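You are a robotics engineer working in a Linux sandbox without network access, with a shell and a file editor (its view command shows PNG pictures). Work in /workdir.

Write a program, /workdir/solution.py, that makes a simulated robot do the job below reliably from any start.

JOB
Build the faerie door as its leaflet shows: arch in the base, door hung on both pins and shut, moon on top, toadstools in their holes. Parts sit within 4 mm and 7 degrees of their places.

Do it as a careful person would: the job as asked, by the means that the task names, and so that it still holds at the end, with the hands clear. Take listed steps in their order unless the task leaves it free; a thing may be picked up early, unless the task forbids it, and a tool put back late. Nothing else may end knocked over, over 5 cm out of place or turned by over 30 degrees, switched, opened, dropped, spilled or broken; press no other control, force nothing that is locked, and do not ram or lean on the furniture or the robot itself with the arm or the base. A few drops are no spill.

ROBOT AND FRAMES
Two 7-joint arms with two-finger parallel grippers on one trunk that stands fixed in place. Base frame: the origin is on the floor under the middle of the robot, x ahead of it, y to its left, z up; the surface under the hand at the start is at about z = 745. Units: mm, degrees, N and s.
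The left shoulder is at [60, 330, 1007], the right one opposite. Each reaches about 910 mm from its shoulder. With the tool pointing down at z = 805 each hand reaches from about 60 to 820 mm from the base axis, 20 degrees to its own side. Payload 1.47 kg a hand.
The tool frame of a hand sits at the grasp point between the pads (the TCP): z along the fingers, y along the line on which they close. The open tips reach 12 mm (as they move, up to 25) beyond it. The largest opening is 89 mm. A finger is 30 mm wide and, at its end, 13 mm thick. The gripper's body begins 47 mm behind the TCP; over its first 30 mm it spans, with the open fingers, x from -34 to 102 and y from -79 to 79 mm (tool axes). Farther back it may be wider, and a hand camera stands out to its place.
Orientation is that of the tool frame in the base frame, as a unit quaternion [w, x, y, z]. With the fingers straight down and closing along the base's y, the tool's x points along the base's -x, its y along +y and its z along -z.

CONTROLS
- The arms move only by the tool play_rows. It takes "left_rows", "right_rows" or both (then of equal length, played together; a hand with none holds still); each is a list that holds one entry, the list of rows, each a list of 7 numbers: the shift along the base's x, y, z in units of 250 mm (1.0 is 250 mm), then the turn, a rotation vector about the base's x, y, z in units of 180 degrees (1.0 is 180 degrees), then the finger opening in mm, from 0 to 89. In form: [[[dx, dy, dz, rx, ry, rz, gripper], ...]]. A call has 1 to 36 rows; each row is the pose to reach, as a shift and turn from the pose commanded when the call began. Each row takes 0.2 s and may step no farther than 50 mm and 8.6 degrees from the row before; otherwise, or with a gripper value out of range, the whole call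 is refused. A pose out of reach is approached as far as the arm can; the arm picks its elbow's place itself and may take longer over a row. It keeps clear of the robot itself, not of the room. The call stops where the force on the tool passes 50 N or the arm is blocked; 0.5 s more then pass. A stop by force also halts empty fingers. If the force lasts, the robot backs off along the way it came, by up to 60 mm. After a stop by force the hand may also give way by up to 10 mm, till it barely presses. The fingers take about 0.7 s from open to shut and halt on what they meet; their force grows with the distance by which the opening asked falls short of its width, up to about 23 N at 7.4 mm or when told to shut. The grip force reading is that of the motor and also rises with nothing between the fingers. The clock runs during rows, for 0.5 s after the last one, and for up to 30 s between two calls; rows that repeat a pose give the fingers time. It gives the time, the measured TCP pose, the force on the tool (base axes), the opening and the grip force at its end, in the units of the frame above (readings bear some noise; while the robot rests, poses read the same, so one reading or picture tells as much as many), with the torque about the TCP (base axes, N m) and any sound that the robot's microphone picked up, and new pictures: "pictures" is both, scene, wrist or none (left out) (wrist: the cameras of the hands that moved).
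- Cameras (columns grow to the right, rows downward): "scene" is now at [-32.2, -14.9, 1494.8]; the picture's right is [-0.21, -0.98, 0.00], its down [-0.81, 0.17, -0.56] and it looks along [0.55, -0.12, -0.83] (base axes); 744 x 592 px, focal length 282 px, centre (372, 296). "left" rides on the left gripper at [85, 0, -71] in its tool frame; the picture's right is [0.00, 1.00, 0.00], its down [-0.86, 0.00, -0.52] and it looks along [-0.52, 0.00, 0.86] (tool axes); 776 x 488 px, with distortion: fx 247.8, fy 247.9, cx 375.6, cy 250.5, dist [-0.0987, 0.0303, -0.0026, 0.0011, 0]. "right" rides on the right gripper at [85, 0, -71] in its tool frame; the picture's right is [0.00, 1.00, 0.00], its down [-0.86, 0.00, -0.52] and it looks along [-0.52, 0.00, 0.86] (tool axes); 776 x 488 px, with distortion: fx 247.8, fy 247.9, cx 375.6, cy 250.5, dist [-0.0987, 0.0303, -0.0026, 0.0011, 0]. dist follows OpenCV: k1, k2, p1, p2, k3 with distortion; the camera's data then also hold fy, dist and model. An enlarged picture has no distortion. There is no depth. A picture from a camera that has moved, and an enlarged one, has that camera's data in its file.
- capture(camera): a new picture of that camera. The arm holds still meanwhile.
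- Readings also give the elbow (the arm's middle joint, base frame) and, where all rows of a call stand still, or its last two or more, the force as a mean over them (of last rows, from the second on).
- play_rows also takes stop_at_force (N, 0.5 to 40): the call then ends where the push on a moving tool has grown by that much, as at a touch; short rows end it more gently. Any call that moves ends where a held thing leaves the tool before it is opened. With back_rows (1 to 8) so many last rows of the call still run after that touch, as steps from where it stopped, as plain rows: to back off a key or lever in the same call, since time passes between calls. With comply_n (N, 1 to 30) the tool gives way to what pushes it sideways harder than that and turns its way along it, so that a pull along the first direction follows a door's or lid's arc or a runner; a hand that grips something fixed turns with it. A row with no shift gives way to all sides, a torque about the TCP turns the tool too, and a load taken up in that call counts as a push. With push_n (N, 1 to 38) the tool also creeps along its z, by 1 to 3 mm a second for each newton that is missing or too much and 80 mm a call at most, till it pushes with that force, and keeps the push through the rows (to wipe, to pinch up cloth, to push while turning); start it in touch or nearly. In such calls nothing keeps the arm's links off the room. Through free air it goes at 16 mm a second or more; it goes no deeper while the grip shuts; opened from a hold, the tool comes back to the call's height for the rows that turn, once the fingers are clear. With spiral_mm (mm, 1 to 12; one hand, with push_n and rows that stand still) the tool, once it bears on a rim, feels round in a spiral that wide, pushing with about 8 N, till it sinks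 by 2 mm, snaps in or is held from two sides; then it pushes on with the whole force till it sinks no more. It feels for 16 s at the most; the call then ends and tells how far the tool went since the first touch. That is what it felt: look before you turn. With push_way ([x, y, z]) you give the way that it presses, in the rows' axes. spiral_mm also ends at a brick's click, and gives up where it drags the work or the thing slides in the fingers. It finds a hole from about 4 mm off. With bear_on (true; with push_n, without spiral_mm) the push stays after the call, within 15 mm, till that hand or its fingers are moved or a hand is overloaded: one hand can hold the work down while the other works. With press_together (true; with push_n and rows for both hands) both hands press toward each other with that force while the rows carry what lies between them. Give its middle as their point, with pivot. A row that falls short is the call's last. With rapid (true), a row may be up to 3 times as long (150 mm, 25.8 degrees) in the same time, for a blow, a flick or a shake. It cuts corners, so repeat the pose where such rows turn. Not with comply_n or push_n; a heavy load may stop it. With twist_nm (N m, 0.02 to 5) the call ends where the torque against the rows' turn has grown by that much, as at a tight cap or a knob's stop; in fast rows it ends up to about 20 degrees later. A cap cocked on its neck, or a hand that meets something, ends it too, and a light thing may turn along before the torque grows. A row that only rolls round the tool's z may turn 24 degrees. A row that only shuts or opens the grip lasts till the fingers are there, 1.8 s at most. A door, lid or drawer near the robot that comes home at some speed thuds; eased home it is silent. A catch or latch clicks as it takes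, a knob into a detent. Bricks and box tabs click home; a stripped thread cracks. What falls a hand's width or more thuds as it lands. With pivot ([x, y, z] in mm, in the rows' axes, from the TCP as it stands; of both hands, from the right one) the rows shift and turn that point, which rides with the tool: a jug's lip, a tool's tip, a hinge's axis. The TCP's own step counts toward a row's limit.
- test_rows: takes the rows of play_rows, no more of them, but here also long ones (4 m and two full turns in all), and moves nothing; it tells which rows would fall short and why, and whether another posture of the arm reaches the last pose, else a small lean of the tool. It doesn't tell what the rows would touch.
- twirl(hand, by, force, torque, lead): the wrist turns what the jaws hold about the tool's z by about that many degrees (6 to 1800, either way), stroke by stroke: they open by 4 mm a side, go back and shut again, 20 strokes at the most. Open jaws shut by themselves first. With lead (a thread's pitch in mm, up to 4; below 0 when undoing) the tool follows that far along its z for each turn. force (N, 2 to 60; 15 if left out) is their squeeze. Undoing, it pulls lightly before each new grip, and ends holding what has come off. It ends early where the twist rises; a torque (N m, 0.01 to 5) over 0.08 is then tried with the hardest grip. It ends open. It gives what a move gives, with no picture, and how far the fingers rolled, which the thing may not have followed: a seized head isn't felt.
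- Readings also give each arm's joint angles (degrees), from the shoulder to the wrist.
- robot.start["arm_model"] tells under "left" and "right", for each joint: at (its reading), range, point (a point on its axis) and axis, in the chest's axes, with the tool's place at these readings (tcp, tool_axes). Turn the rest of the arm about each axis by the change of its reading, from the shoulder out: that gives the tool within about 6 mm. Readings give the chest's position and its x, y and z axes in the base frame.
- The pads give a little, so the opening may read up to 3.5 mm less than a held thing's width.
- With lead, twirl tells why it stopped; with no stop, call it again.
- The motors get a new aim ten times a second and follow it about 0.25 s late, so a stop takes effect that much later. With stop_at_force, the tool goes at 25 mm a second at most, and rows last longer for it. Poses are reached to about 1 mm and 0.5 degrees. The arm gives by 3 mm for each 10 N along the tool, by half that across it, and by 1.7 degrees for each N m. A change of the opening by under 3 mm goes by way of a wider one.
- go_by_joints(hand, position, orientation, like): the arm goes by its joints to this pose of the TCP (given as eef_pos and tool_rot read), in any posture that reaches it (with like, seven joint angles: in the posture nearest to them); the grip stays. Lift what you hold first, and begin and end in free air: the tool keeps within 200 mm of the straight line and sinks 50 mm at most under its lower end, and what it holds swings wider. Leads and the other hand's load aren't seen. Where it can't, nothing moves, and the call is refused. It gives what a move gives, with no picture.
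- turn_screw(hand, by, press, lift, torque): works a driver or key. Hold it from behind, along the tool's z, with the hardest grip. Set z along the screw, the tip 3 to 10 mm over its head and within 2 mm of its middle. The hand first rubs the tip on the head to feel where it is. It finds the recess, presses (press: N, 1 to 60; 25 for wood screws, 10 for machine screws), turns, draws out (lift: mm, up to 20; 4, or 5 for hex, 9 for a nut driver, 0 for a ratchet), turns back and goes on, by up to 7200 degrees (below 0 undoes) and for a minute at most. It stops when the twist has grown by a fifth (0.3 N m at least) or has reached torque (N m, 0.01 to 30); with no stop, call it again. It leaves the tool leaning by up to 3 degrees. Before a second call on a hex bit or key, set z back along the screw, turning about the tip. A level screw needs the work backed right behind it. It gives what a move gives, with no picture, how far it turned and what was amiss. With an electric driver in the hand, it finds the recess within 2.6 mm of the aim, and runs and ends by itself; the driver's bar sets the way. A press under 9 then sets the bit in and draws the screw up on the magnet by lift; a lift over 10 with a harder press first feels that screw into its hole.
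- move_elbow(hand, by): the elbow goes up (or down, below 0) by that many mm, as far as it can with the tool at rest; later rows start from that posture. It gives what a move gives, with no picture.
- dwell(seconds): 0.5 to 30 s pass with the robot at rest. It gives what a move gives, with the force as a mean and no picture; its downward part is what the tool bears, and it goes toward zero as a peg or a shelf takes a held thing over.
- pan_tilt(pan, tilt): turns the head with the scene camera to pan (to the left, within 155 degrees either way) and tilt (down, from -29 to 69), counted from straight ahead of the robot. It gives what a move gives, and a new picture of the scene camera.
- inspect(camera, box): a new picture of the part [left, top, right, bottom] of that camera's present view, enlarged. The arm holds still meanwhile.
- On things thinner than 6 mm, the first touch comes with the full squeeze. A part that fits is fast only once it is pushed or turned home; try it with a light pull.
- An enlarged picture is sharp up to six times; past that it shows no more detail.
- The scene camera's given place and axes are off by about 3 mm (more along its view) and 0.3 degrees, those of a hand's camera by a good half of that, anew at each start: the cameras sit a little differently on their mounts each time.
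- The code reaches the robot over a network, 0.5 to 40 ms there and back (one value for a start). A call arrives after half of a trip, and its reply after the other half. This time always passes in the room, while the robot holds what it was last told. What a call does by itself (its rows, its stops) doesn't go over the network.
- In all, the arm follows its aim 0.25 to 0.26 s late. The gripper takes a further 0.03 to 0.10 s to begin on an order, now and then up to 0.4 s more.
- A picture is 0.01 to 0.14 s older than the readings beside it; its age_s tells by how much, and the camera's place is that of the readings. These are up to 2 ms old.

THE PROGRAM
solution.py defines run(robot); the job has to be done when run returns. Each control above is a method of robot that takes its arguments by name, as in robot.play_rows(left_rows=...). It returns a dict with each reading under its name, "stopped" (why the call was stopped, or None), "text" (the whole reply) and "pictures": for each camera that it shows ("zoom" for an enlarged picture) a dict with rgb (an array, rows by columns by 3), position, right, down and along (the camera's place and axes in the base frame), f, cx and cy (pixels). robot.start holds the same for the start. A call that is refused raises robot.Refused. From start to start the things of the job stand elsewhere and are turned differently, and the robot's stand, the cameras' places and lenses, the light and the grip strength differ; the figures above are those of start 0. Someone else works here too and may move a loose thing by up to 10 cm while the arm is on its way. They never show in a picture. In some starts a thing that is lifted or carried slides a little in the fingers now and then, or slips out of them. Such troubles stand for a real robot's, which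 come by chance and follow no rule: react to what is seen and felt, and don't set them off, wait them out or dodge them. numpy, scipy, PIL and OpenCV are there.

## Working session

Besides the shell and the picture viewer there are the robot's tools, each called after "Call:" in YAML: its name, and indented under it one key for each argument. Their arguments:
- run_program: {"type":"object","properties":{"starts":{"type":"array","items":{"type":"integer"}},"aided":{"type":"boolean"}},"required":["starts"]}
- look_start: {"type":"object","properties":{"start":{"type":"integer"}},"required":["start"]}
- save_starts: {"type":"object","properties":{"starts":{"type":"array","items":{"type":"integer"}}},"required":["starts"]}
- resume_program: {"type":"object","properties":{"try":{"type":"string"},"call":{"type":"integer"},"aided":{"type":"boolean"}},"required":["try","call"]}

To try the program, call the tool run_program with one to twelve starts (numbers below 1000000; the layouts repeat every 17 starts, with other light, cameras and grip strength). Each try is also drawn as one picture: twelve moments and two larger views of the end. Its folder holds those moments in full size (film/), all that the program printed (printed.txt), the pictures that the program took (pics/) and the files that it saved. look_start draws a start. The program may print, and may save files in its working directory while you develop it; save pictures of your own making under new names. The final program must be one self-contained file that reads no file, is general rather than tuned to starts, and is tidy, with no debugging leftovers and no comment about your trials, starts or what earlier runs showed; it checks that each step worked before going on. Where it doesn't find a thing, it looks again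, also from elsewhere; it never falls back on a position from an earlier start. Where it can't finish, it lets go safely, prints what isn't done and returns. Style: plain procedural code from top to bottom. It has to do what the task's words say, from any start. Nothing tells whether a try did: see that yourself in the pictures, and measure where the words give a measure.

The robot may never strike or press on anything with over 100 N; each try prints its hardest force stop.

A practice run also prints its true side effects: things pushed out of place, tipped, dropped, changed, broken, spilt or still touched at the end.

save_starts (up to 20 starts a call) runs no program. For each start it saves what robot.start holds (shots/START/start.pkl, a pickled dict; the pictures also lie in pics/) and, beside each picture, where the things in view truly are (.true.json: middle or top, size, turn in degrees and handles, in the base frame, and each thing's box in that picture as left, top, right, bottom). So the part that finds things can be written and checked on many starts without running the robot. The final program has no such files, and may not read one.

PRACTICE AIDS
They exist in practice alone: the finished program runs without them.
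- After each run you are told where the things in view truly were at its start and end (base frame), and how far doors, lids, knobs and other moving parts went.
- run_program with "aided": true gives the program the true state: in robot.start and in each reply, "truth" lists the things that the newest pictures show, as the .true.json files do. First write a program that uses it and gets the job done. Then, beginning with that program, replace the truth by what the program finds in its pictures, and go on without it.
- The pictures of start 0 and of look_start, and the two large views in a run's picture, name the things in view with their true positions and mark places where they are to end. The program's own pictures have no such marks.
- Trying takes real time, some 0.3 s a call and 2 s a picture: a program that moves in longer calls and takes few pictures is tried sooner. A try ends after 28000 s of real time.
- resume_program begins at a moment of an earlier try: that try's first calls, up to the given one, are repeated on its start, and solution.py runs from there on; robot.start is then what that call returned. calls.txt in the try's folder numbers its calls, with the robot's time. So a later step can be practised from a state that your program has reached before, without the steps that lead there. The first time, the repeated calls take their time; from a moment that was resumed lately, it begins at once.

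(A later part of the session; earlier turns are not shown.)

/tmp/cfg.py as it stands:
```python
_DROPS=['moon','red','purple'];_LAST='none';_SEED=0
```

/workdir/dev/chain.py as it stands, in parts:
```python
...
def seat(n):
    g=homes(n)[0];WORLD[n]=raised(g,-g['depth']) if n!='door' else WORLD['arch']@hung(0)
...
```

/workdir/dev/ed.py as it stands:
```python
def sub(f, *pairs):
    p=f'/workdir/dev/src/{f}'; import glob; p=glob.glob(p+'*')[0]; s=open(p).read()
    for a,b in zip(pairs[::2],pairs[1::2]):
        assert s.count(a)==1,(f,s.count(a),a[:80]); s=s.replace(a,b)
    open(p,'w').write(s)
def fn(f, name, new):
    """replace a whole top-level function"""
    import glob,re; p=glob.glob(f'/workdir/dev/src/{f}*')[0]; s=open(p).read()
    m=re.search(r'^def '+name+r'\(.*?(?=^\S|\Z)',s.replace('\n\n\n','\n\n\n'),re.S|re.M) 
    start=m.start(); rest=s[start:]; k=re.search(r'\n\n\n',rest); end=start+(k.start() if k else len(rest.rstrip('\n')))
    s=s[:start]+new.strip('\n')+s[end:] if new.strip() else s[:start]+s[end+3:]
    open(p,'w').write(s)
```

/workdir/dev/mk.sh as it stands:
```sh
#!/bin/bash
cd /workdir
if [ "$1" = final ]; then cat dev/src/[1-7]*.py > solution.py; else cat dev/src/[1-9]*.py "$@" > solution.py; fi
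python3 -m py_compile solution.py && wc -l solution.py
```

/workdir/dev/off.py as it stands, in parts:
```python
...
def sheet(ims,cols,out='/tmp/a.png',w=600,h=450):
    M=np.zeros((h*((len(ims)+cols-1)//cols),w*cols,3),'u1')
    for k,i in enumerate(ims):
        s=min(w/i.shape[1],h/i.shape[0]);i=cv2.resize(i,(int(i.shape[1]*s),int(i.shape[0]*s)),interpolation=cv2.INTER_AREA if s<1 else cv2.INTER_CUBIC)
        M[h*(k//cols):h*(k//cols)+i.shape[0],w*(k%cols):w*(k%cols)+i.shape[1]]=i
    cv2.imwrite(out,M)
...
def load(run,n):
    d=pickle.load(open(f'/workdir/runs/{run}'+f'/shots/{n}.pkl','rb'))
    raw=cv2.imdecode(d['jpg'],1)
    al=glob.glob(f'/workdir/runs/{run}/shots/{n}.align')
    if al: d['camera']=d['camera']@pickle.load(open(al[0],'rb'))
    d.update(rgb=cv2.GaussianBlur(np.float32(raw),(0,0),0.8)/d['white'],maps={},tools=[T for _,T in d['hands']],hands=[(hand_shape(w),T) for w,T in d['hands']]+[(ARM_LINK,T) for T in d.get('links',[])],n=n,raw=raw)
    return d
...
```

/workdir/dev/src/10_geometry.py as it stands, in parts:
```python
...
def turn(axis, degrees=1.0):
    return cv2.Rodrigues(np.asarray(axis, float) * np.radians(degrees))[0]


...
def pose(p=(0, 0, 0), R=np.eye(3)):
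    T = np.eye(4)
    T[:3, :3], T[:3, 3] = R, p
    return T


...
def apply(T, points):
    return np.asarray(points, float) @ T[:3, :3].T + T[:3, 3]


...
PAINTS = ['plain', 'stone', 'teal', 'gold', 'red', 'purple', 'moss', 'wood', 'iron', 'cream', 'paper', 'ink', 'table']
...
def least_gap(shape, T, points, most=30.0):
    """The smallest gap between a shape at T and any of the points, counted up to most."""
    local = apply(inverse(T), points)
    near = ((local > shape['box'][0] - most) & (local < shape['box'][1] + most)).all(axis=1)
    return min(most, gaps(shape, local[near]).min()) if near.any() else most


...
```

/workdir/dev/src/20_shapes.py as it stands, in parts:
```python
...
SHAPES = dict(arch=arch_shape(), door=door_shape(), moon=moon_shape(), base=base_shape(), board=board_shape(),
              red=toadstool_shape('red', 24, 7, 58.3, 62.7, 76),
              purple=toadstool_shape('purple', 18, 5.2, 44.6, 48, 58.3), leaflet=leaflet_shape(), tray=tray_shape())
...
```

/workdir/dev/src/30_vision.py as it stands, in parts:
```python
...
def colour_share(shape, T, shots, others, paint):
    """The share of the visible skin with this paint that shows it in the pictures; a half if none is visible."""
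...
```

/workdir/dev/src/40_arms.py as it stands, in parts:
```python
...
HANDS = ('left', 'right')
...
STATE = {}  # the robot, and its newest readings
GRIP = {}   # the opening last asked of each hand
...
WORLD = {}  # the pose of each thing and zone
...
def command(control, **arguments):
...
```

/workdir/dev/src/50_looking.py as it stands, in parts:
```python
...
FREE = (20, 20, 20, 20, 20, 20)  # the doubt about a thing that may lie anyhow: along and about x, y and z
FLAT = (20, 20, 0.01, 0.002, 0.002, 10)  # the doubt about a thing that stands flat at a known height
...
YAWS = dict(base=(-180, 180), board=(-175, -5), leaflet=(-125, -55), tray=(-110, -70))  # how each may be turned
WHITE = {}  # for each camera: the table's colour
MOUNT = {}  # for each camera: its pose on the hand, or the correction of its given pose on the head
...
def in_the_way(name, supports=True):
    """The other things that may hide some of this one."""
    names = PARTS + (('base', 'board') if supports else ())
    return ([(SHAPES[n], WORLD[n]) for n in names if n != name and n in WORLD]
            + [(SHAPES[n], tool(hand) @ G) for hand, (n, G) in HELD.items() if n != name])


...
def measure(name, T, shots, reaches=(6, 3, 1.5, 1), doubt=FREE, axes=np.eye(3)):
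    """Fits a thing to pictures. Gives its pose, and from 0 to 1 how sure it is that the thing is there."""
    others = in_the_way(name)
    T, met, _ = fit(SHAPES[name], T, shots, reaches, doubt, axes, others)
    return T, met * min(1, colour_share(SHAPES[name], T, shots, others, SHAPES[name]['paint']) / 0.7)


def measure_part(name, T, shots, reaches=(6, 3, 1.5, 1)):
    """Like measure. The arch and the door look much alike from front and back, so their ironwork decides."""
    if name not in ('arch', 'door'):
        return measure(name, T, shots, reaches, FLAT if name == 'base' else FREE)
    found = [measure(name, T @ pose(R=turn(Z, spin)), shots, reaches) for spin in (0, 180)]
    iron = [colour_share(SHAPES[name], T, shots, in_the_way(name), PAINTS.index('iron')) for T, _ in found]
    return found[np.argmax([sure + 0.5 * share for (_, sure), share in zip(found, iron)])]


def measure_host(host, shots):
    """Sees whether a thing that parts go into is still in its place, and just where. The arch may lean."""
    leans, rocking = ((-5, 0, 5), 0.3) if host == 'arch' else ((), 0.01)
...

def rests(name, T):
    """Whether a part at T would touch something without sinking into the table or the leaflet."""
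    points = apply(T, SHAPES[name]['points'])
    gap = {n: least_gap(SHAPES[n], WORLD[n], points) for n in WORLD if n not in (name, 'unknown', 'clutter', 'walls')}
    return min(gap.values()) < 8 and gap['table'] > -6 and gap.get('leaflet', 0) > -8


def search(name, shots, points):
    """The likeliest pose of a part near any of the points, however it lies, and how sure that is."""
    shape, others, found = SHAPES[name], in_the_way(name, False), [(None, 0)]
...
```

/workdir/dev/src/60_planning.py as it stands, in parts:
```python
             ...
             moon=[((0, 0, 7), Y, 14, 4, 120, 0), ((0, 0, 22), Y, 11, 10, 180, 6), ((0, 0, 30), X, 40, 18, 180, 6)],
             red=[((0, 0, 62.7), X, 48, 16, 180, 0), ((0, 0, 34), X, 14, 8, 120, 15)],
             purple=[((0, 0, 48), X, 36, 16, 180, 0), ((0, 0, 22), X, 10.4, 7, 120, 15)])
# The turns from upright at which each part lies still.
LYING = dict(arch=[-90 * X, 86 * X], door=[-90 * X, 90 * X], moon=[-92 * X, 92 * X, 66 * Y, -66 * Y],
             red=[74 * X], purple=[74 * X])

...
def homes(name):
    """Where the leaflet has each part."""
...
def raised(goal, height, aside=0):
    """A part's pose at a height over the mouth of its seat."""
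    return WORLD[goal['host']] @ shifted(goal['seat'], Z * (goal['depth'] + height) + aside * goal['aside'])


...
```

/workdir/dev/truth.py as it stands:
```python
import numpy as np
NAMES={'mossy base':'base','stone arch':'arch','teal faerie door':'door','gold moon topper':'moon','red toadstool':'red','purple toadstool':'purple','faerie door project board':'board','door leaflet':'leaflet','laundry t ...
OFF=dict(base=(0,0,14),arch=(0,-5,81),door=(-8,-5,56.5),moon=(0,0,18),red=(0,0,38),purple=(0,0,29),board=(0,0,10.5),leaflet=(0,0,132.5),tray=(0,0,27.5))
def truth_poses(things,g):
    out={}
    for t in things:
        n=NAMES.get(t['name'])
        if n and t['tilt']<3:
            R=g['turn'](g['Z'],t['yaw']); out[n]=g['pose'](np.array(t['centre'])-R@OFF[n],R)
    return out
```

Call:
run_program:
  starts: [17,19,22,26,28,31]

```text
start 17: the program ran to its end; ended at 1385 s after 398 calls; force stops 0; side effects: none; picture: runs/021_start17/film.png
truly, at the start (base frame, mm): mossy base middle [449.0, -344.0, 768.0], turned -12.0 degrees; stone arch middle [502.0, -11.0, 835.0], turned -98.0 degrees; teal faerie door middle [396.0, 12.0, 810.0], turned -98.0 degrees; gold moon topper middle [492.0, -106.0, 772.0], turned -176.0 degrees; red toadstool middle [359.0, -208.0, 792.0], turned 141.0 degrees; purple toadstool middle [344.0, -21.0, 783.0], turned -62.0 degrees; purple t-shirt middle [431.0, -588.0, 783.0]; faerie door project board middle [421.0, -131.0, 755.0], turned -98.0 degrees; laundry tray middle [427.0, -580.0, 772.0], turned -90.0 degrees; door leaflet middle [715.0, 87.0, 878.0], turned -90.0 degrees
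truly, at the end (base frame, mm): mossy base middle [449.0, -344.0, 768.0], turned -12.0 degrees; stone arch middle [454.0, -320.0, 848.0], turned -12.0 degrees; teal faerie door middle [444.0, -329.0, 842.0], turned -11.0 degrees; gold moon topper middle [455.0, -314.0, 938.0], turned 168.0 degrees; red toadstool middle [511.0, -384.0, 805.0], turned 149.0 degrees; purple toadstool middle [465.0, -376.0, 810.0], turned -35.0 degrees; purple t-shirt middle [431.0, -588.0, 783.0]; laundry tray middle [427.0, -580.0, 772.0], turned -90.0 degrees; faerie door project board middle [421.0, -131.0, 755.0], turned -98.0 degrees; folded green t-shirt middle [407.0, 355.0, 776.0], turned -89.0 degrees; folded green t-shirt middle [417.0, 360.0, 755.0], turned -91.0 degrees; half moon middle [372.0, 553.0, 751.0], turned -65.0 degrees
moon: the moon was let go
red: the red was let go
purple: the purple was let go
purple: there is no way to move the purple
purple: there is no way to move the purple
purple: there is no way to move the purple
purple: there is no way to move the purple
purple: there is no way to move the purple
purple: there is no way to move the purple
purple: there is no way to move the purple
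purple: there is no way to move the purple
purple: there is no way to move the purple
purple: there is no way to move the purple
purple: there is no way to move the purple
purple: there is no way to move the purple
purple: there is no way to move the purple
Traceback (most recent call last):
  File "solution.py", line 1906, in run
    try: _run(robot)
         ~~~~^^^^^^^
  File "solution.py", line 1798, in run
    while left and fit_part(left[0]):
                   ~~~~~~~~^^^^^^^^^
  File "solution.py", line 1932, in fit_part
    if name == _LAST or not ok: raise RuntimeError(f'practice over {name} {ok}')
                                ^^^^^^^^^^^^^^^^^^^^^^^^^^^^^^^^^^^^^^^^^^^^^^^^
RuntimeError: practice over purple False

calls 398 pics 153 clock 1385.2 real 1173

start 19: the program ran to its end; ended at 828 s after 310 calls; force stops 0; side effects: none; picture: runs/021_start19/film.png
truly, at the start (base frame, mm): mossy base middle [494.0, -282.0, 768.0], turned -96.0 degrees; stone arch middle [539.0, -56.0, 835.0], turned -96.0 degrees; teal faerie door middle [432.0, -36.0, 810.0], turned -96.0 degrees; gold moon topper middle [594.0, -32.0, 772.0], turned 75.0 degrees; red toadstool middle [315.0, -289.0, 792.0], turned 171.0 degrees; purple toadstool middle [614.0, -151.0, 774.0], turned -153.0 degrees; faerie door project board middle [461.0, -178.0, 755.0], turned -96.0 degrees; door leaflet middle [786.0, 27.0, 878.0], turned -93.0 degrees; purple t-shirt middle [481.0, -638.0, 783.0]; laundry tray middle [477.0, -630.0, 772.0], turned -90.0 degrees; folded green t-shirt middle [457.0, 305.0, 776.0], turned -89.0 degrees; folded green t-shirt middle [467.0, 310.0, 755.0], turned -91.0 degrees
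truly, at the end (base frame, mm): mossy base middle [494.0, -283.0, 768.0], turned -97.0 degrees; stone arch middle [519.0, -286.0, 848.0], turned -97.0 degrees; teal faerie door middle [509.0, -277.0, 842.0], turned -96.0 degrees; gold moon topper middle [525.0, -287.0, 938.0], turned -97.0 degrees; red toadstool middle [395.0, -245.0, 791.0], turned 145.0 degrees; purple toadstool middle [614.0, -151.0, 774.0], turned -153.0 degrees; faerie door project board middle [462.0, -180.0, 755.0], turned -97.0 degrees; folded green t-shirt middle [457.0, 305.0, 776.0], turned -89.0 degrees; folded green t-shirt middle [467.0, 310.0, 755.0], turned -91.0 degrees; half moon middle [422.0, 503.0, 751.0], turned -65.0 degrees; sign letter a middle [337.0, 497.0, 751.0], turned -70.0 degrees; purple t-shirt middle [481.0, -638.0, 783.0]
door: the door left the fingers
moon: the moon was let go
red: the red was let go
red: the red is not where it was
red: there is no way to move the red
red: there is no way to move the red
red: there is no way to move the red
red: there is no way to move the red
red: there is no way to move the red
red: there is no way to move the red
red: there is no way to move the red
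red: there is no way to move the red
red: there is no way to move the red
red: there is no way to move the red
red: there is no way to move the red
red: there is no way to move the red
Traceback (most recent call last):
  File "solution.py", line 1906, in run
    try: _run(robot)
         ~~~~^^^^^^^
  File "solution.py", line 1798, in run
    while left and fit_part(left[0]):
                   ~~~~~~~~^^^^^^^^^
  File "solution.py", line 1932, in fit_part
    if name == _LAST or not ok: raise RuntimeError(f'practice over {name} {ok}')
                                ^^^^^^^^^^^^^^^^^^^^^^^^^^^^^^^^^^^^^^^^^^^^^^^^
RuntimeError: practice over red False

calls 310 pics 104 clock 828.4 real 627

start 22: the program ran to its end; ended at 790 s after 332 calls; force stops 0; side effects: none; picture: runs/021_start22/film.png
truly, at the start (base frame, mm): mossy base middle [509.0, -199.0, 768.0], turned -44.0 degrees; stone arch middle [489.0, 83.0, 835.0], turned -90.0 degrees; teal faerie door middle [380.0, 91.0, 810.0], turned -90.0 degrees; gold moon topper middle [338.0, -303.0, 752.0], turned -138.0 degrees; red toadstool middle [261.0, 58.0, 783.0], turned -77.0 degrees; purple toadstool middle [442.0, -33.0, 783.0], turned -170.0 degrees; faerie door project board middle [424.0, -47.0, 755.0], turned -90.0 degrees; purple t-shirt middle [431.0, -538.0, 783.0]; door leaflet middle [693.0, 227.0, 878.0], turned -88.0 degrees; laundry tray middle [427.0, -530.0, 772.0], turned -90.0 degrees; folded green t-shirt middle [407.0, 405.0, 776.0], turned -89.0 degrees; folded green t-shirt middle [417.0, 410.0, 755.0], turned -91.0 degrees
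truly, at the end (base frame, mm): mossy base middle [509.0, -199.0, 768.0], turned -44.0 degrees; stone arch middle [527.0, -182.0, 848.0], turned -45.0 degrees; teal faerie door middle [514.0, -184.0, 842.0], turned -44.0 degrees; gold moon topper middle [532.0, -177.0, 938.0], turned -45.0 degrees; red toadstool middle [540.0, -267.0, 805.0], turned -72.0 degrees; purple toadstool middle [437.0, -168.0, 796.0], turned -175.0 degrees; folded green t-shirt middle [407.0, 405.0, 776.0], turned -89.0 degrees; folded green t-shirt middle [417.0, 410.0, 755.0], turned -91.0 degrees; purple t-shirt middle [431.0, -538.0, 783.0]
moon: the moon was let go
moon: there is no way to move the moon
red: the red was let go
purple: the purple was let go
The faerie door is built.
calls 332 pics 117 clock 789.6 real 542

start 26: the program ran to its end; ended at 550 s after 216 calls; force stops 0; side effects: door moon on the floor; picture: runs/021_start26/film.png
truly, at the start (base frame, mm): mossy base middle [633.0, -77.0, 768.0], turned -22.0 degrees; stone arch middle [582.0, 199.0, 835.0], turned -90.0 degrees; teal faerie door middle [473.0, 207.0, 810.0], turned -90.0 degrees; gold moon topper middle [343.0, 49.0, 763.0], turned 48.0 degrees; red toadstool middle [444.0, 106.0, 792.0], turned 72.0 degrees; purple toadstool middle [353.0, -148.0, 774.0], turned -32.0 degrees; faerie door project board middle [519.0, 69.0, 755.0], turned -90.0 degrees; folded green t-shirt middle [507.0, 506.0, 776.0], turned -89.0 degrees; folded green t-shirt middle [517.0, 510.0, 755.0], turned -91.0 degrees; door leaflet middle [807.0, 267.0, 878.0], turned -96.0 degrees
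truly, at the end (base frame, mm): mossy base middle [633.0, -77.0, 768.0], turned -22.0 degrees; stone arch middle [642.0, -54.0, 848.0], turned -22.0 degrees; teal faerie door middle [631.0, -61.0, 842.0], turned -21.0 degrees; gold moon topper middle [448.0, 212.0, 7.0], turned -124.0 degrees; red toadstool middle [444.0, 106.0, 792.0], turned 72.0 degrees; purple toadstool middle [353.0, -148.0, 774.0], turned -32.0 degrees; folded green t-shirt middle [507.0, 506.0, 776.0], turned -89.0 degrees; purple t-shirt middle [531.0, -438.0, 783.0]; folded green t-shirt middle [517.0, 510.0, 755.0], turned -91.0 degrees
moon: the moon was let go
The moon is not to be found.
Traceback (most recent call last):
  File "solution.py", line 1906, in run
    try: _run(robot)
         ~~~~^^^^^^^
  File "solution.py", line 1798, in run
    while left and fit_part(left[0]):
                   ~~~~~~~~^^^^^^^^^
  File "solution.py", line 1932, in fit_part
    if name == _LAST or not ok: raise RuntimeError(f'practice over {name} {ok}')
                                ^^^^^^^^^^^^^^^^^^^^^^^^^^^^^^^^^^^^^^^^^^^^^^^^
RuntimeError: practice over moon False

calls 216 pics 73 clock 550.1 real 378

start 28: the program ran to its end; ended at 758 s after 372 calls; force stops 0; side effects: none; picture: runs/021_start28/film.png
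truly, at the start (base frame, mm): mossy base middle [480.0, -65.0, 768.0], turned -134.0 degrees; stone arch middle [484.0, 213.0, 835.0], turned -92.0 degrees; teal faerie door middle [376.0, 225.0, 810.0], turned -92.0 degrees; gold moon topper middle [307.0, 163.0, 772.0], turned -128.0 degrees; red toadstool middle [322.0, -233.0, 783.0], turned 139.0 degrees; purple toadstool middle [408.0, 138.0, 783.0], turned 166.0 degrees; faerie door project board middle [416.0, 85.0, 755.0], turned -92.0 degrees; door leaflet middle [731.0, 200.0, 878.0], turned -89.0 degrees; purple t-shirt middle [431.0, -438.0, 783.0]; laundry tray middle [427.0, -430.0, 772.0], turned -90.0 degrees
truly, at the end (base frame, mm): mossy base middle [480.0, -65.0, 768.0], turned -134.0 degrees; stone arch middle [498.0, -82.0, 848.0], turned -134.0 degrees; teal faerie door middle [495.0, -69.0, 842.0], turned -134.0 degrees; gold moon topper middle [503.0, -87.0, 938.0], turned -135.0 degrees; red toadstool middle [414.0, -95.0, 805.0], turned 160.0 degrees; purple toadstool middle [511.0, 8.0, 796.0], turned 175.0 degrees; purple t-shirt middle [431.0, -438.0, 783.0]; folded green t-shirt middle [407.0, 505.0, 776.0], turned -89.0 degrees; laundry tray middle [427.0, -430.0, 772.0], turned -90.0 degrees; folded green t-shirt middle [417.0, 510.0, 755.0], turned -91.0 degrees
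door: the door left the fingers
moon: the moon was let go
red: the red was let go
purple: the purple was let go
The faerie door is built.
calls 372 pics 143 clock 757.5 real 544

start 31: the program ran to its end; ended at 739 s after 294 calls; force stops 0; side effects: none; picture: runs/021_start31/film.png
truly, at the start (base frame, mm): mossy base middle [544.0, -176.0, 768.0], turned -7.0 degrees; stone arch middle [480.0, 90.0, 835.0], turned -90.0 degrees; teal faerie door middle [372.0, 98.0, 810.0], turned -90.0 degrees; gold moon topper middle [251.0, -76.0, 763.0], turned 58.0 degrees; red toadstool middle [503.0, -50.0, 792.0], turned -34.0 degrees; purple toadstool middle [390.0, 16.0, 783.0], turned 121.0 degrees; purple t-shirt middle [431.0, -538.0, 783.0]; laundry tray middle [427.0, -530.0, 772.0], turned -90.0 degrees; faerie door project board middle [417.0, -40.0, 755.0], turned -90.0 degrees; folded green t-shirt middle [407.0, 405.0, 776.0], turned -89.0 degrees; door leaflet middle [732.0, 179.0, 878.0], turned -86.0 degrees; folded green t-shirt middle [417.0, 410.0, 755.0], turned -91.0 degrees
truly, at the end (base frame, mm): mossy base middle [544.0, -176.0, 768.0], turned -7.0 degrees; stone arch middle [548.0, -157.0, 848.0], turned -7.0 degrees; teal faerie door middle [539.0, -166.0, 841.0], turned -7.0 degrees; gold moon topper middle [548.0, -157.0, 938.0], turned -7.0 degrees; red toadstool middle [733.0, -616.0, 762.0], turned -40.0 degrees; purple toadstool middle [390.0, 16.0, 783.0], turned 121.0 degrees; folded green t-shirt middle [407.0, 405.0, 776.0], turned -89.0 degrees; folded green t-shirt middle [417.0, 410.0, 755.0], turned -91.0 degrees; purple t-shirt middle [431.0, -538.0, 783.0]
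moon: the moon was let go
red: the red was let go
The red is not to be found.
Traceback (most recent call last):
  File "solution.py", line 1906, in run
    try: _run(robot)
         ~~~~^^^^^^^
  File "solution.py", line 1798, in run
    while left and fit_part(left[0]):
                   ~~~~~~~~^^^^^^^^^
  File "solution.py", line 1932, in fit_part
    if name == _LAST or not ok: raise RuntimeError(f'practice over {name} {ok}')
                                ^^^^^^^^^^^^^^^^^^^^^^^^^^^^^^^^^^^^^^^^^^^^^^^^
RuntimeError: practice over red False

calls 294 pics 102 clock 739.1 real 516
```

```bash
cd /workdir; python3 dev/stat.py 021 700; for s in 19 28; do grep -B7 -A3 -m1 "left the fingers" runs/021_start$s/log.txt | cut -c1-210; echo; done; grep -c "left the fingers" runs/01[5-9]*/log.txt runs/020*/log.txt | grep -v ":0"; python3 dev/stat.py 018 300 | grep start19;  python3 dev/stat.py 019 300 | grep start28
```

```text
021_start17 survey |arch:r(0,0,0) ok[2.9] |door:r(0,0,0) ok[2.5] shut_door |moon:r(2,0,180) !!the moon was let go survey |moon:r(2,0,0) MISS[9.9] ok[2.2] |red:r(0,-10,0) !!the red was let go survey |red:r(0,0,0) ok[2.1] |purple:r(0,-10,180) !!the purple was let go survey !!there is no way to move the purple !!there is no way to move the purple !!there is no way to move the purple !!there is no way to move the purple !!there is no way to move the purple !!there is no way to move the purple !!there is no way to move the purple !!there is no way to move the purple !!there is no way to move the purple !!there is no way to move the purple !!there is no way to move the purple !!there is no way to move the pur
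021_start19 survey |arch:r(0,0,0) ok[2.4] |door:r(0,0,0) !!the door left the fingers survey |door:r(0,-10,0) ok[3.] shut_door |moon:r(2,0,180) !!the moon was let go survey |moon:r(2,0,0) ok[2.2] |red:r(0,10,180) !!the red was let go survey |red:r(0,0,0) !!the red is not where it was !!there is no way to move the red !!there is no way to move the red !!there is no way to move the red !!there is no way to move the red !!there is no way to move the red !!there is no way to move the red !!there is no way to move the red !!there is no way to move the red !!there is no way to move the red !!there is no way to move the red !!there is no way to move the red !!there is no way to move the red
021_start22 survey |arch:r(0,0,0) ok[2.8] |door:r(0,0,0) ok[3.1] shut_door |moon:r(2,-60,0) !!the moon was let go survey !!there is no way to move the moon |moon:l(2,-60,180) toboard ok[5.4] |moon:r(2,0,0) ok[2.5] |red:r(0,0,0) !!the red was let go survey |red:r(0,0,180) ok[2.7] |purple:r(0,0,180) !!the purple was let go survey |purple:r(0,0,0) ok[2.8] left[]
021_start26 survey |arch:l(0,-20,0) ok[2.8] |door:l(0,0,0) ok[2.9] shut_door |moon:r(2,0,0) !!the moon was let go survey survey survey survey survey survey survey
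021_start28 survey |arch:l(0,0,0) slid(5mm,0d) MISS[17.2] ok[2.5] |door:l(0,0,0) !!the door left the fingers survey |door:r(0,0,0) slid(6mm,1d) ok[2.4] shut_door |moon:r(2,0,0) !!the moon was let go survey |moon:r(2,-60,180) slid(2mm,5d) MISS[11.4] slid(2mm,4d) ok[2.2] |red:r(0,10,180) !!the red was let go survey |red:r(0,50,180) MISS[15.] ok[3.] |purple:l(0,0,0) !!the purple was let go survey |purple:l(0,0,180) ok[3.1] left[]
021_start31 survey |arch:r(0,0,0) ok[2.3] |door:r(0,0,0) ok[2.9] shut_door |moon:r(2,-10,0) !!the moon was let go survey |moon:r(2,-50,180) ok[2.3] |red:r(0,0,0) !!the red was let go survey survey survey survey survey survey survey
 85  140s    play r 1 <435.8,-45.0,902.2 yaw83.6 z(-0.000,0.002,-1.00)> e [-0.1 -0.5  1.3] 0.3 F [ 0.2 -0.2  0.6] w 19.5 q [ 21   5  17 123  -2  53 -45]   
 86  142s    play r 12 <435.7,-44.9,858.6 yaw83.6 z(-0.000,0.002,-1.00)> e [-0.3  0.2 -1.5] 0.3 F [-0.2  0.4 -0.9] w 19.5 q [ 21   9  17 125  -4  46 -44] 4  
 87  142s    play r 1 <435.7,-44.9,858.6 yaw83.6 z(-0.000,0.002,-1.00)> e [-0.6 -0.2  0.5] 0.6 F [-0.4  0.3  0. ] w 19.5 q [ 21   9  17 126  -3  46 -45] 4  
 88  143s    play r 1 <435.7,-44.9,858.6 yaw83.6 z(-0.000,0.002,-1.00)> e [0.2 0.  0.6] 0.3 F [ 0.2  0.6 -0.6] w 19.5 q [ 21   9  17 126  -4  46 -44] 4  
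 89  144s    play r 6 <435.9,-44.9,859.2 yaw83.5 z(0.003,-0.000,-1.00)> e [ 0.   0.  -0.1] 0.2 F [ 0.6  0.2 -0.4] w 5.9 q [ 21   9  17 126  -4  46 -44]   
 90  147s    play r 11 <435.9,-44.9,884.1 yaw83.5 z(0.003,-0.003,-1.00)> e [-0.1  2.1 -0.3] 0.2 F [-0.1 -0.3 -0.2] w 5.9 q [ 21   7  17 124  -3  50 -44]   
 90  147s   put right goal(arch<-27.0,-59.3,18.0 yaw-70.0 z(0.000,0.000,1.00)>) 
 91  148s    !! put the door left the fingers
 91  148s   recover 
 92  150s    play r 8 <439.8,-124.5,1010.6 yaw57.0 z(0.011,0.001,-1.00)> e [-0.4  1.4 -0.4] 0.3 F [-0.4  0.5  0. ] w 0.0 q [ 16  -9  12 120   2  69 -30]   
 92  150s   locate door 

 94  140s    play l 1 <381.1,216.8,901.7 yaw87.6 z(-0.007,-0.002,-1.00)> e [-0.6  0.3  0.5] 0.2 F [0.  0.9 0.3] w 19.6 q [  0 -21  19 148   9  53 100]   
 95  141s    play l 1 <381.1,216.8,901.7 yaw87.6 z(-0.007,-0.002,-1.00)> e [ 0.3 -0.   0.8] 0.2 F [-0.4  0.9 -0.1] w 19.6 q [  0 -21  19 148   9  53 100]   
 96  141s    play l 1 <381.1,216.8,901.7 yaw87.6 z(-0.007,-0.002,-1.00)> e [-0.6  0.2 -0.3] 0.2 F [ 0.7 -0.3  0.4] w 19.6 q [  0 -21  19 148   9  52 100]   
 97  143s    play l 11 <380.8,216.7,858.0 yaw87.6 z(-0.007,-0.002,-1.00)> e [-0.  -0.1 -0.6] 0.4 F [ 0.8  0.4 -0.5] w 19.6 q [  0 -16  20 152   8  44 102] 4  
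 98  145s    play l 6 <380.8,216.6,857.4 yaw87.7 z(-0.007,0.004,-1.00)> e [ 0.   0.  -0.1] 0.5 F [-0.1  0.1  0.7] w 5.9 q [  0 -16  20 152   8  44 101]   
 99  147s    play l 11 <380.8,216.6,882.3 yaw87.2 z(-0.006,0.006,-1.00)> e [0.1 0.5 0.1] 0.0 F [ 0.2  0.1 -0.2] w 5.9 q [  0 -19  20 150   8  49 100]   
 99  147s   put left goal(arch<-27.0,-59.3,18.0 yaw-70.0 z(0.000,0.000,1.00)>) 
100  149s    !! put the door left the fingers
100  149s   recover 
101  150s    play l 6 <389.0,191.7,1019.3 yaw74.9 z(-0.005,0.006,-1.00)> e [-0.   0.2 -0.4] 0.2 F [0.6 0.6 0.5] w 0.1 q [  2 -24  17 131   7  73  91]   
101  150s   locate door 

runs/016_start1/log.txt:2
runs/016_start16/log.txt:1
018_start19 survey |arch:r(0,0,0) MISS[15.8] ok[3.] |door:r(0,0,0) ok[3.] shut_door |moon:r(2,0,0) ok[2.5] |red:r(0,-10,0) ok[2.8] |purple:r(0,0,180) MISS[14.9] ok[3.] left[door] left[door] left[door]
019_start28 survey |arch:l(0,0,0) ok[3.2] |door:l(0,0,0) slid(5mm,0d) ok[2.8] shut_door |moon:r(2,0,0) MISS[10.1] ok[2.] |red:r(0,10,180) ok[3.3] |purple:l(0,0,0) ok[2.4] left[]
```

```bash
cd /workdir; cat > /tmp/v.py <<'EOF'
exec(open('/workdir/dev/off.py').read())
ims=[]
for run in ('021_start17','021_start19'):
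    n=max(int(f.split('/')[-1][:-4]) for f in glob.glob(f'/workdir/runs/{run}/shots/*.pkl'))
    k=n;c=0
    while c<3:
        d=load(run,k);k-=1
        ims.append(d['raw'][...,::-1]);c+=1
sheet(ims,3,w=560,h=360)
EOF
python3 /tmp/v.py; grep -A40 "DROP red" runs/021_start19/log.txt | grep -v "play\|route" | cut -c1-190 | head -24; grep "DROP" runs/021_start*/log.txt | cut -c1-150
```

```text
223  332s    DROP red 12 27 <402.3,-326.3,871.6 yaw99.9 z(-0.002,0.001,1.00)>
224  333s    HEARD heard: thud
224  333s    !! put the red was let go
224  333s   recover 
225  334s   locate red 
225  334s    survey 
232  345s     measure base [#72,#73,#74] <493.1,-283.5,754.3 yaw-96.6 z(-0.000,-0.000,1.00)> sure 0.62 moved [0.4 0.1] 
232  346s     measure board [#72,#73,#74] <462.7,-180.2,745.3 yaw-96.8 z(-0.000,0.000,1.00)> sure 0.29 moved [0.7 0.1] 
232  346s     search_flat board -> [<462.7,-180.2,745.3 yaw-96.8 z(-0.000,0.000,1.00)>,0.29] (0.6s)
236  350s     align base [ 0.6 -0.1 -0.6] [-0.07, -0.05, -0.12] 0.69
236  351s     search_flat leaflet -> [<783.5,27.8,745.3 yaw-92.4 z(0.000,0.000,1.00)>,0.42] (0.1s)
236  351s     measure door [#72,#73,#74,#75] <513.5,-284.6,785.3 yaw-95.7 z(-0.002,-0.013,1.00)> sure 0.45 moved [0.9 0.8] 
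236  351s     search red -> [<404.3,-323.3,754.0 yaw72.9 z(0.005,-0.013,1.00)>,0.52] (0.4s)
236  351s     measure purple [#72,#73,#74,#75] <609.6,-150.6,745.0 yaw-18.8 z(0.075,-0.013,1.00)> sure 0.59 moved [2.3 2.1] 
236  351s     measure moon [#72,#73,#74,#75] <524.6,-286.0,920.3 yaw-96.2 z(0.049,-0.018,1.00)> sure 0.53 moved [1.1 2.9] 
236  352s     measure arch [#72,#73,#74,#75] <524.3,-286.6,767.9 yaw-96.1 z(0.004,0.002,1.00)> sure 0.54 moved [0.8 0.6] 
241  358s    measure base [#76,#77] <493.3,-283.8,754.4 yaw-96.7 z(0.000,-0.000,1.00)> sure 0.83 moved [0.4 0.1] 
241  358s    measure base [#76,#77] <493.3,-283.8,754.4 yaw-96.7 z(0.000,-0.000,1.00)> sure 0.83 moved [0.4 0.1] 
241  358s    measure red [#76,#77] <404.9,-324.4,753.1 yaw72.9 z(-0.001,0.004,1.00)> sure 0.71 moved [1.6 1. ] 
241  358s   locate -> True
241  360s    plan_move red -> [right,grasp(0, 0, 0)c0<0.0,0.0,69.3 yaw90.0 z(0.000,0.000,-1.00)>,goal(base<68.0,-26.0,13.0 yaw-120.0 z(0.000,0.000,1.00)>)] (1.3s)
241  360s   next_move red -> [red,right,grasp(0, 0, 0)c0<0.0,0.0,69.3 yaw90.0 z(0.000,0.000,-1.00)>,goal(base<68.0,-26.0,13.0 yaw-120.0 z(0.000,0.000,1.00)>)] (1.3s)
241  360s   take right red grasp(0, 0, 0)c0<0.0,0.0,69.3 yaw90.0 z(0.000,0.000,-1.00)> 
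242  364s    HEARD heard: thud
runs/021_start17/log.txt:128  225s    DROP moon 8 21 <477.0,-189.5,860.8 yaw-2.5 z(-0.000,-0.006,1.00)>
runs/021_start17/log.txt:202  317s    DROP red 10 40 <373.0,-258.9,901.0 yaw-106.4 z(-0.002,-0.007,1.00)>
runs/021_start17/log.txt:267  423s    DROP purple 29 37 <370.3,-356.4,913.8 yaw-172.3 z(0.000,-0.007,1.00)>
runs/021_start19/log.txt:165  253s    DROP moon 6 26 <582.5,-84.2,820.0 yaw76.4 z(0.004,-0.000,1.00)>
runs/021_start19/log.txt:223  332s    DROP red 12 27 <402.3,-326.3,871.6 yaw99.9 z(-0.002,0.001,1.00)>
runs/021_start22/log.txt:131  219s    DROP moon 1 62 <327.3,-291.3,792.7 yaw41.3 z(0.660,-0.750,-0.05)>
runs/021_start22/log.txt:225  376s    DROP red 21 30 <482.6,-239.3,859.8 yaw-44.7 z(-0.000,-0.004,1.00)>
runs/021_start22/log.txt:283  461s    DROP purple 2 17 <442.9,-34.0,778.7 yaw-104.6 z(-0.001,0.006,1.00)>
runs/021_start26/log.txt:126  219s    DROP moon 5 38 <372.1,40.6,789.8 yaw-138.7 z(0.004,-0.006,1.00)>
runs/021_start28/log.txt:174  255s    DROP moon 13 23 <433.0,0.9,910.9 yaw-131.5 z(0.001,0.002,1.00)>
runs/021_start28/log.txt:247  354s    DROP red 4 30 <325.3,-226.4,801.7 yaw114.8 z(-0.003,-0.006,1.00)>
runs/021_start28/log.txt:323  463s    DROP purple 7 19 <442.0,91.2,799.4 yaw-17.0 z(-0.000,0.007,1.00)>
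runs/021_start31/log.txt:129  218s    DROP moon 12 33 <338.7,-97.4,879.6 yaw-140.3 z(0.002,0.013,1.00)>
runs/021_start31/log.txt:186  305s    DROP red 25 53 <581.4,-168.6,1040.2 yaw-8.2 z(-0.002,-0.007,1.00)>
```

View /tmp/a.png

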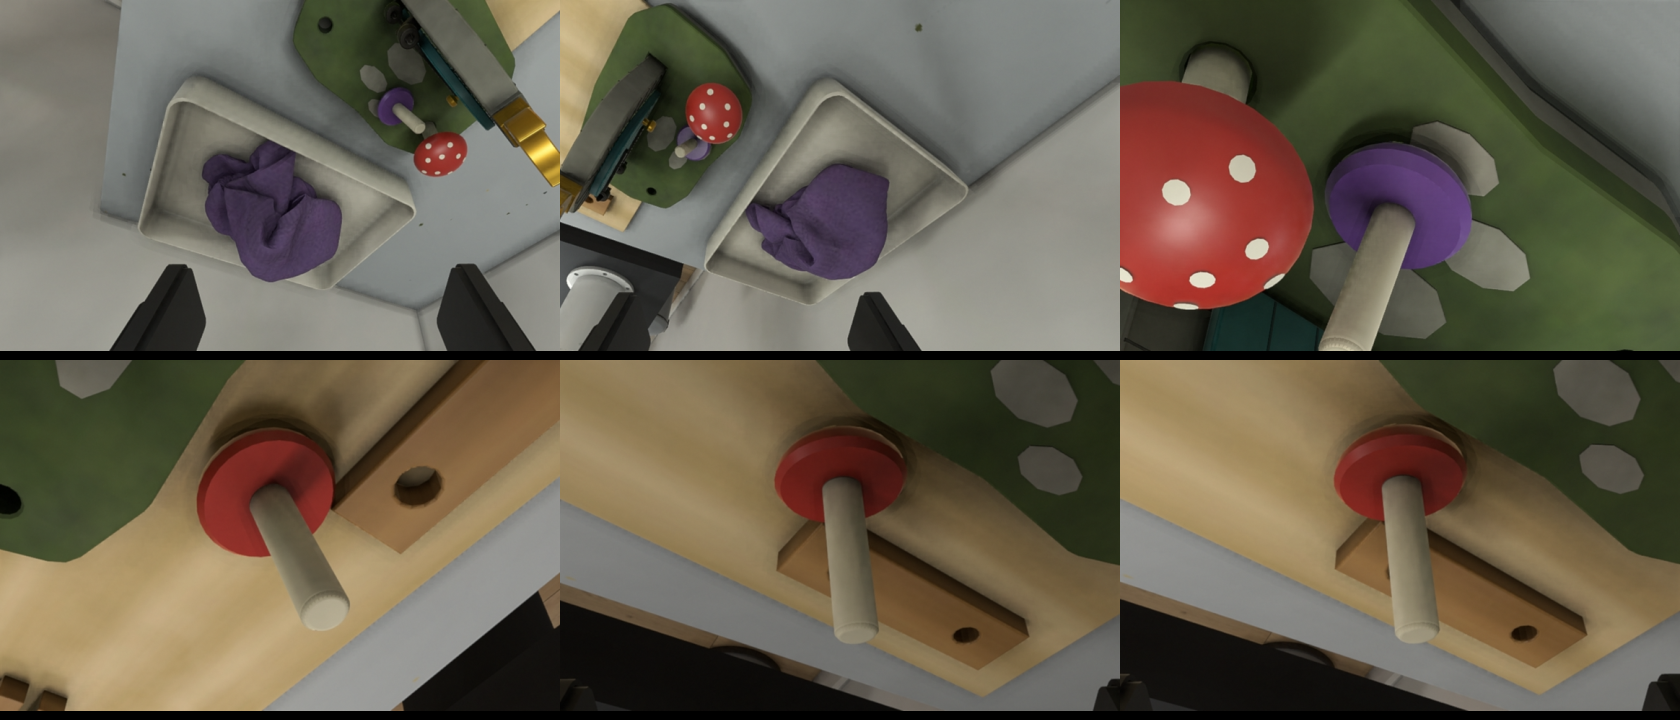

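```bash
cd /workdir; cat dev/chain.py; grep "measure red" runs/021_start19/log.txt | tail -2 | cut -c1-160;  grep "measure purple" runs/021_start17/log.txt | tail -2 | cut -c1-160; grep -A12 "locate -> True" runs/021_start19/log.txt | tail -14 | cut -c1-160
```

```text
"""offline: chains of moves from random lying poses.  chain.py seed count [name]"""
import sys; sys.argv0=sys.argv; __name__='x'
exec(open('/workdir/dev/plantest.py').read())
def locate(name): pass
def find_tray(): pass
TOPPLED={5:dict(moon=((326.5,-289.4,752),(0.650,-0.759,-0.04),-139.4)),
 6:dict(moon=((356.2,-265.8,752.6),(-0.834,-0.382,0.40),-154.3),red=((378.6,-349.3,750.1),(0.011,0.906,0.42),-7.8)),
 15:dict(red=((567.5,151.9,751.0),(0.956,-0.095,0.28),50.7))}
LEAF={15:(738,209,-89)}
def frame(p,z,yaw):
    z=unit(np.array(z));h=np.array([np.cos(np.radians(yaw)),np.sin(np.radians(yaw)),0]);n=np.cross(h,Z)
    x=unit(np.cross(n,z)) if abs(h@z)>.3 else unit(h-z*(h@z));x=x*np.sign(x@h);return pose(p,np.array([x,np.cross(z,x),z]).T)
def full(s):
    setup(s)
    for n,a in TOPPLED.get(s,{}).items(): WORLD[n]=frame(*a)
    if 'tray' not in WORLD: WORLD['tray']=pose({6:(527,-580,745),7:(527,-480,745),16:(427,-530,745)}[s],turn(Z,-90))
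    if 'leaflet' not in WORLD: WORLD['leaflet']=pose((WORLD['board'][0,3]+300,WORLD['board'][1,3]+210,745),turn(Z,-90))
def seat(n):
    g=homes(n)[0];WORLD[n]=raised(g,-g['depth']) if n!='door' else WORLD['arch']@hung(0)
def chain(n):
    out=[];tried=[]
    for k in range(6):
        t=time.time()
        try: m,h,g,goal=next_move(n,tried)
        except Setback: return False,out+[f'NONE {time.time()-t:.0f}s']
        there=raised(goal,-goal['depth'])
        out.append(f"{m}:{h[0]}{g['kind']}c{g['cost']:.0f} {angle((WORLD[m]@g['T'])[:3,2],-Z):.0f}>{angle((there@g['T'])[:3,2],-Z):.0f} {goal['host'] if goal['host']!='board' else 'stand' if there[2,2]>.9 else 'bed'} {time.time()-t:.0f}s".replace(', ',','))
        WORLD[m]=there;tried.append((m,h,g['kind']))
        if goal['host']!='board': seat(n);return True,out
    return False,out
def drop(n,rng):
    for _ in range(200):
        lean=LYING[n][rng.integers(len(LYING[n]))];R=turn(Z,rng.uniform(0,360))@turn(lean)
        xy=apply(WORLD['board'],(rng.uniform(-260,260),rng.uniform(-170,170),0))
        T=pose(xy+60*Z-R@SHAPES[n]['middle']+Z*40,R)
        gap=lambda T:min(least_gap(SHAPES[m],WORLD[m],apply(T,SHAPES[n]['points'])) for m in WORLD if m not in (n,'clutter','walls'))
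        for i in range(150):
            g=gap(T)
            if g<.2: break
            T=shifted(T,-Z*max(g,.2))
        c=apply(T,SHAPES[n]['middle']);low=corners(n,T)[:,2].min()
        sup=min(gaps(SHAPES[m],apply(inverse(WORLD[m]),[(c[0],c[1],low)]))[0] for m in ('table','board','base'))
        if g>-1 and sup<1.5: return T
if sys.argv[1]=='layouts':
    for s in map(int,sys.argv[2:]):
        full(s);out=[]
        for n in PARTS:
            if n not in WORLD: out.append(n+'?');seat(n);continue
            ok,o=chain(n);out+=o
            if not ok: break
        print(s,' | '.join(out),flush=True)
else:
    for k in range(int(sys.argv[1]),int(sys.argv[1])+int(sys.argv[2])):
        rng=np.random.default_rng(k);s=k%17;full(s);n=sys.argv[3] if len(sys.argv)>3 else PARTS[k%5]
        for m in PARTS[:PARTS.index(n)]: seat(m)
        WORLD[n]=drop(n,rng);B=inverse(WORLD['board'])@WORLD[n];p=apply(B,SHAPES[n]['middle'])
        ok,o=chain(n);print(k,'L',s,n,p.round(),B[2,:3].round(1),'OK ' if ok else 'FAIL',' | '.join(o),flush=True)
304  597s    measure red [#101,#102] <387.8,-252.2,827.7 yaw172.2 z(0.178,0.201,-0.96)> sure 0.64 moved [0.1 0.1] 
309  615s    measure red [#103,#104] <387.8,-252.3,827.6 yaw172.2 z(0.176,0.202,-0.96)> sure 0.64 moved [0.2 0.1] 
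385 1081s    measure purple [#146,#147] <452.6,-391.1,746.2 yaw-70.1 z(0.186,0.238,0.95)> sure 0.77 moved [0.5 0.4] 
394 1136s    measure purple [#150,#151] <452.7,-391.1,746.2 yaw-70.1 z(0.188,0.237,0.95)> sure 0.77 moved [0.1 0.1] 
--
309  615s   locate -> True
309  616s    plan_move red -> None (0.3s)
309  616s    plan_move red -> None (0.3s)
309  616s    plan_move red -> None (0.2s)
309  616s    plan_move red -> None (0.2s)
309  616s    plan_move red -> None (0.2s)
309  619s    plan_move red -> None (2.2s)
309  621s    plan_move red -> None (2.1s)
309  623s    plan_move red -> None (2.2s)
309  623s    plan_move red -> None (0.2s)
309  623s    !! next_move there is no way to move the red
309  623s   recover 
310  627s    play r 9 <416.8,-272.0,1027.5 yaw-59.8 z(-0.137,0.223,-0.97)> e [1.1 2.9 1.1] 0.2 F [ 0.1 -0.1 -0.8] w 88.3 q [ 20 -18 -16 124   9  80  62]   
```

```bash
cd /workdir; cat > /tmp/e.py <<'EOF'
exec(open('/workdir/dev/ed.py').read())
sub('60',"((0, 0, 34), X, 14, 8, 120, 15)]","((0, 0, 34), X, 14, 8, 180, 15)]","((0, 0, 22), X, 10.4, 7, 120, 15)]","((0, 0, 22), X, 10.4, 7, 180, 15)]",
"red=[74 * X], purple=[74 * X])","red=[74 * X, 90 * X], purple=[74 * X, 90 * X])",
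"# The turns from upright at which each part lies still.","# The turns from upright at which each part lies still, or sinks onto its side when let go.")
fn('50','measure_part','''
def measure_part(name, T, shots, reaches=(6, 3, 1.5, 1)):
    """Like measure, but where a part looks much the same turned round, it finds out which way round it is."""
    if name not in REVERSED:
        return measure(name, T, shots, reaches, FLAT if name == 'base' else FREE)
    reverse, paint = REVERSED[name]
    found = [measure(name, guess, shots, reaches) for guess in (T, T @ reverse)]
    signs = [0.5 * colour_share(SHAPES[name], T, shots, in_the_way(name), PAINTS.index(paint)) + 0.3 * rests(name, T)
             for T, _ in found]
    return found[np.argmax([sure + sign for (_, sure), sign in zip(found, signs)])]
''')
sub('50','''WHITE = {}''','''# The turn that leaves a part's outline much the same, and the paint that gives it away.
REVERSED = dict(arch=(pose(R=turn(Z, 180)), 'iron'), door=(pose(R=turn(Z, 180)), 'iron'),
                red=(pose(128 * Z, turn(X, 180)), 'cream'), purple=(pose(98 * Z, turn(X, 180)), 'cream'))
WHITE = {}''')
fn('50','rests','''
def rests(name, T):
    """Whether a part at T would touch something, and sink into nothing but its own seat."""
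    points = apply(T, SHAPES[name]['points'])
    gap = {n: least_gap(SHAPES[n], WORLD[n], points) for n in WORLD if n not in (name, 'unknown', 'clutter', 'walls')}
    home = homes(name)[0]
    seated = home['host'] == 'base' and np.linalg.norm((T - raised(home, -home['depth']))[:3, 3]) < 15
    return min(gap.values()) < 8 and gap['table'] > -6 and gap.get('leaflet', 0) > -8 and (seated or gap['base'] > -5)
''')
EOF
python3 /tmp/e.py; cat dev/plantest.py | head -30; sed -i 's/lean=LYING\[n\]\[rng.integers(len(LYING\[n\]))\];/L=LYING[n] if n not in ("red","purple") else [74*X,165*X,180*X];lean=L[rng.integers(len(L))];/' dev/chain.py; (timeout 560 python3 dev/chain.py 100 45 red > /tmp/c1.txt 2>&1 & timeout 560 python3 dev/chain.py 200 45 purple > /tmp/c2.txt 2>&1; wait); grep -c OK /tmp/c1.txt /tmp/c2.txt; grep -v OK /tmp/c1.txt /tmp/c2.txt | cut -c1-220; grep "\-1. \]" /tmp/c1.txt | head -8 | cut -c1-200
```

```text
"""offline planner test: python3 dev/plantest.py layouts..."""
import sys,glob,pickle,json,time
sys.path.insert(0,'/workdir/dev')
exec(''.join(open(f).read() for f in sorted(glob.glob('/workdir/dev/src/[1-7]*.py'))))
from truth import *
np.set_printoptions(suppress=True,precision=1,linewidth=170)
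def setup(s):
    st=pickle.load(open(f'/workdir/shots/{s}/start.pkl','rb'));STATE.update(st)
    th=sum([json.load(open(f'/workdir/shots/{s}/pics/000_{c}.true.json'))['things'] for c in ('scene','left','right')],[])
    WORLD.clear();WORLD.update(truth_poses(th,globals()));set_board(WORLD['board']);WORLD['walls']=pose()
    for h in HANDS:
        T=PARKED[h];x,y,z,w=Rotation.from_matrix(T[:3,:3]).as_quat()
        STATE[h+'_eef_pos']=T[:3,3];STATE[h+'_tool_rot']=[w,x,y,z];STATE[h+'_joint angles']=posture(h,T)
def why(hand,T,opening,load=None,ignore=()):
    q=posture(hand,T)
    if q is None: return 'no posture'
    return q.round(),{n:round(room(hand,T,q,opening,load,ignore=[m for m in WORLD if m!=n]),1) for n in ['none']+list(WORLD) if n not in ignore and room(hand,T,q,opening,load,ignore=[m for m in WORLD if m!=n])<10}
if __name__=='__main__':
  for s in map(int,sys.argv[1:]):
    setup(s);out=[]
    for n in PARTS:
        if n not in WORLD: out.append(n+' ?');continue
        t=time.time();p=choose_move(n,[])
        out.append(f"{n}:{p and (p[0][0],p[1]['kind'],round(p[1]['cost']),p[2]['host'])} {time.time()-t:.0f}s".replace("'",'').replace(' ',''))
        g=p[2] if p and p[2]['host']!='board' else homes(n)[0]
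        WORLD[n]=raised(g,-g['depth']) if n!='door' else WORLD['arch']@hung(0)
    print(s,*out,flush=True)
/tmp/c1.txt:44
/tmp/c2.txt:41
/tmp/c1.txt:142 L 6 red [ 77. 157.  62.] [0.  1.  0.3] FAIL NONE 25s
/tmp/c2.txt:215 L 11 purple [257. 120.   8.] [ 0.  0. -1.] FAIL NONE 33s
/tmp/c2.txt:222 L 1 purple [116. 125.  18.] [ 0.   0.3 -1. ] FAIL NONE 56s
/tmp/c2.txt:238 L 0 purple [236.  31.  46.] [ 0.   0.3 -1. ] FAIL NONE 44s
103 L 1 red [-165.  122.   21.] [ 0.   0.3 -1. ] OK  red:l(0,-150,180)c2 16>60 bed 2s | red:l(0,-50,0)c0 40>50 base 2s
106 L 4 red [-196.  -12.   21.] [ 0.   0.3 -1. ] OK  red:l(0,-130,0)c3 35>40 bed 2s | red:r(0,-50,180)c0 40>50 base 3s
107 L 5 red [-220.  -29.   21.] [ 0.   0.3 -1. ] OK  red:l(0,-130,0)c3 35>40 bed 2s | red:r(0,-60,0)c2 33>60 base 10s
109 L 7 red [130. -57.  21.] [ 0.   0.3 -1. ] OK  red:l(0,-140,180)c4 28>50 bed 3s | red:l(0,-50,180)c0 40>50 base 2s
110 L 8 red [111.   1.  49.] [ 0.   0.3 -1. ] OK  red:r(0,-100,0)c3 65>10 bed 3s | red:l(0,-50,0)c0 40>50 base 2s
111 L 9 red [ 3. 54. 21.] [ 0.   0.3 -1. ] OK  red:l(0,-150,180)c2 15>60 bed 2s | red:r(0,-40,0)c0 50>40 base 3s
115 L 13 red [ 23. 109.  21.] [ 0.   0.3 -1. ] OK  red:r(0,-130,0)c3 35>40 bed 2s | red:l(0,-50,180)c0 40>50 base 2s
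118 L 16 red [-116.  -97.   21.] [ 0.   0.3 -1. ] OK  red:l(0,-130,180)c3 35>40 bed 3s | red:l(0,-60,180)c0 30>60 base 2s
```

```bash
cd /workdir; ls shots | tr '\n' ' '; sed -n '255,262p' runs/021_start19/calls.txt; grep -n "no way" runs/021_start17/log.txt | head -1; sed -n '280,300p' runs/021_start17/calls.txt | tr '\n' ';'; cat > dev/exp_resume.py <<'EOF'


# ======== practice: go on from a moment of an earlier try
class _Robot:
    def __init__(self, robot):
        self._r, self.Refused = robot, robot.Refused
        self.start = _pickle.load(open(f'/workdir/shots/{_START}/start.pkl', 'rb'))
    def __getattr__(self, k): return getattr(self._r, k)
_prepare = prepare
def prepare():
    command('dwell', seconds=0.5)
    for h in HANDS: GRIP[h] = STATE[h + '_grip_width']
    _prepare()
_run3 = run
def run(robot): _run3(_Robot(robot))
EOF
echo "_START=19" > /tmp/cfg.py; dev/mk.sh /tmp/cfg.py dev/exp_resume.py
```

```text
0 1 10 1006 103 11 12 13 14 15 16 2 3 4 5 50004 6 7 8 9 255 587.3 s play_rows
256 589.9 s play_rows
257 589.9 s inspect
258 597.7 s play_rows
259 597.7 s inspect
260 608.2 s play_rows
261 610.8 s play_rows
262 610.9 s inspect
383:290  519s    !! next_move there is no way to move the purple
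280 650.1 s go_by_joints;281 656.9 s play_rows;282 656.9 s inspect;283 665.8 s play_rows;284 670.5 s play_rows;285 670.5 s inspect;286 676.4 s play_rows;287 676.4 s inspect;288 684.4 s play_rows;289 685.8 s move_elbow;290 685.8 s inspect;291 721.3 s play_rows;292 721.3 s inspect;293 729.4 s play_rows;294 732.0 s play_rows;295 732.0 s inspect;296 737.8 s play_rows;297 737.8 s inspect;298 744.8 s play_rows;299 744.8 s inspect;300 779.6 s play_rows;1935 solution.py
```

Call:
save_starts:
  starts: [17,19]

```text
shots/17: start.pkl, pics/000_scene.true.json, pics/000_right.true.json, pics/000_left.true.json
shots/19: start.pkl, pics/000_scene.true.json, pics/000_right.true.json, pics/000_left.true.json
```

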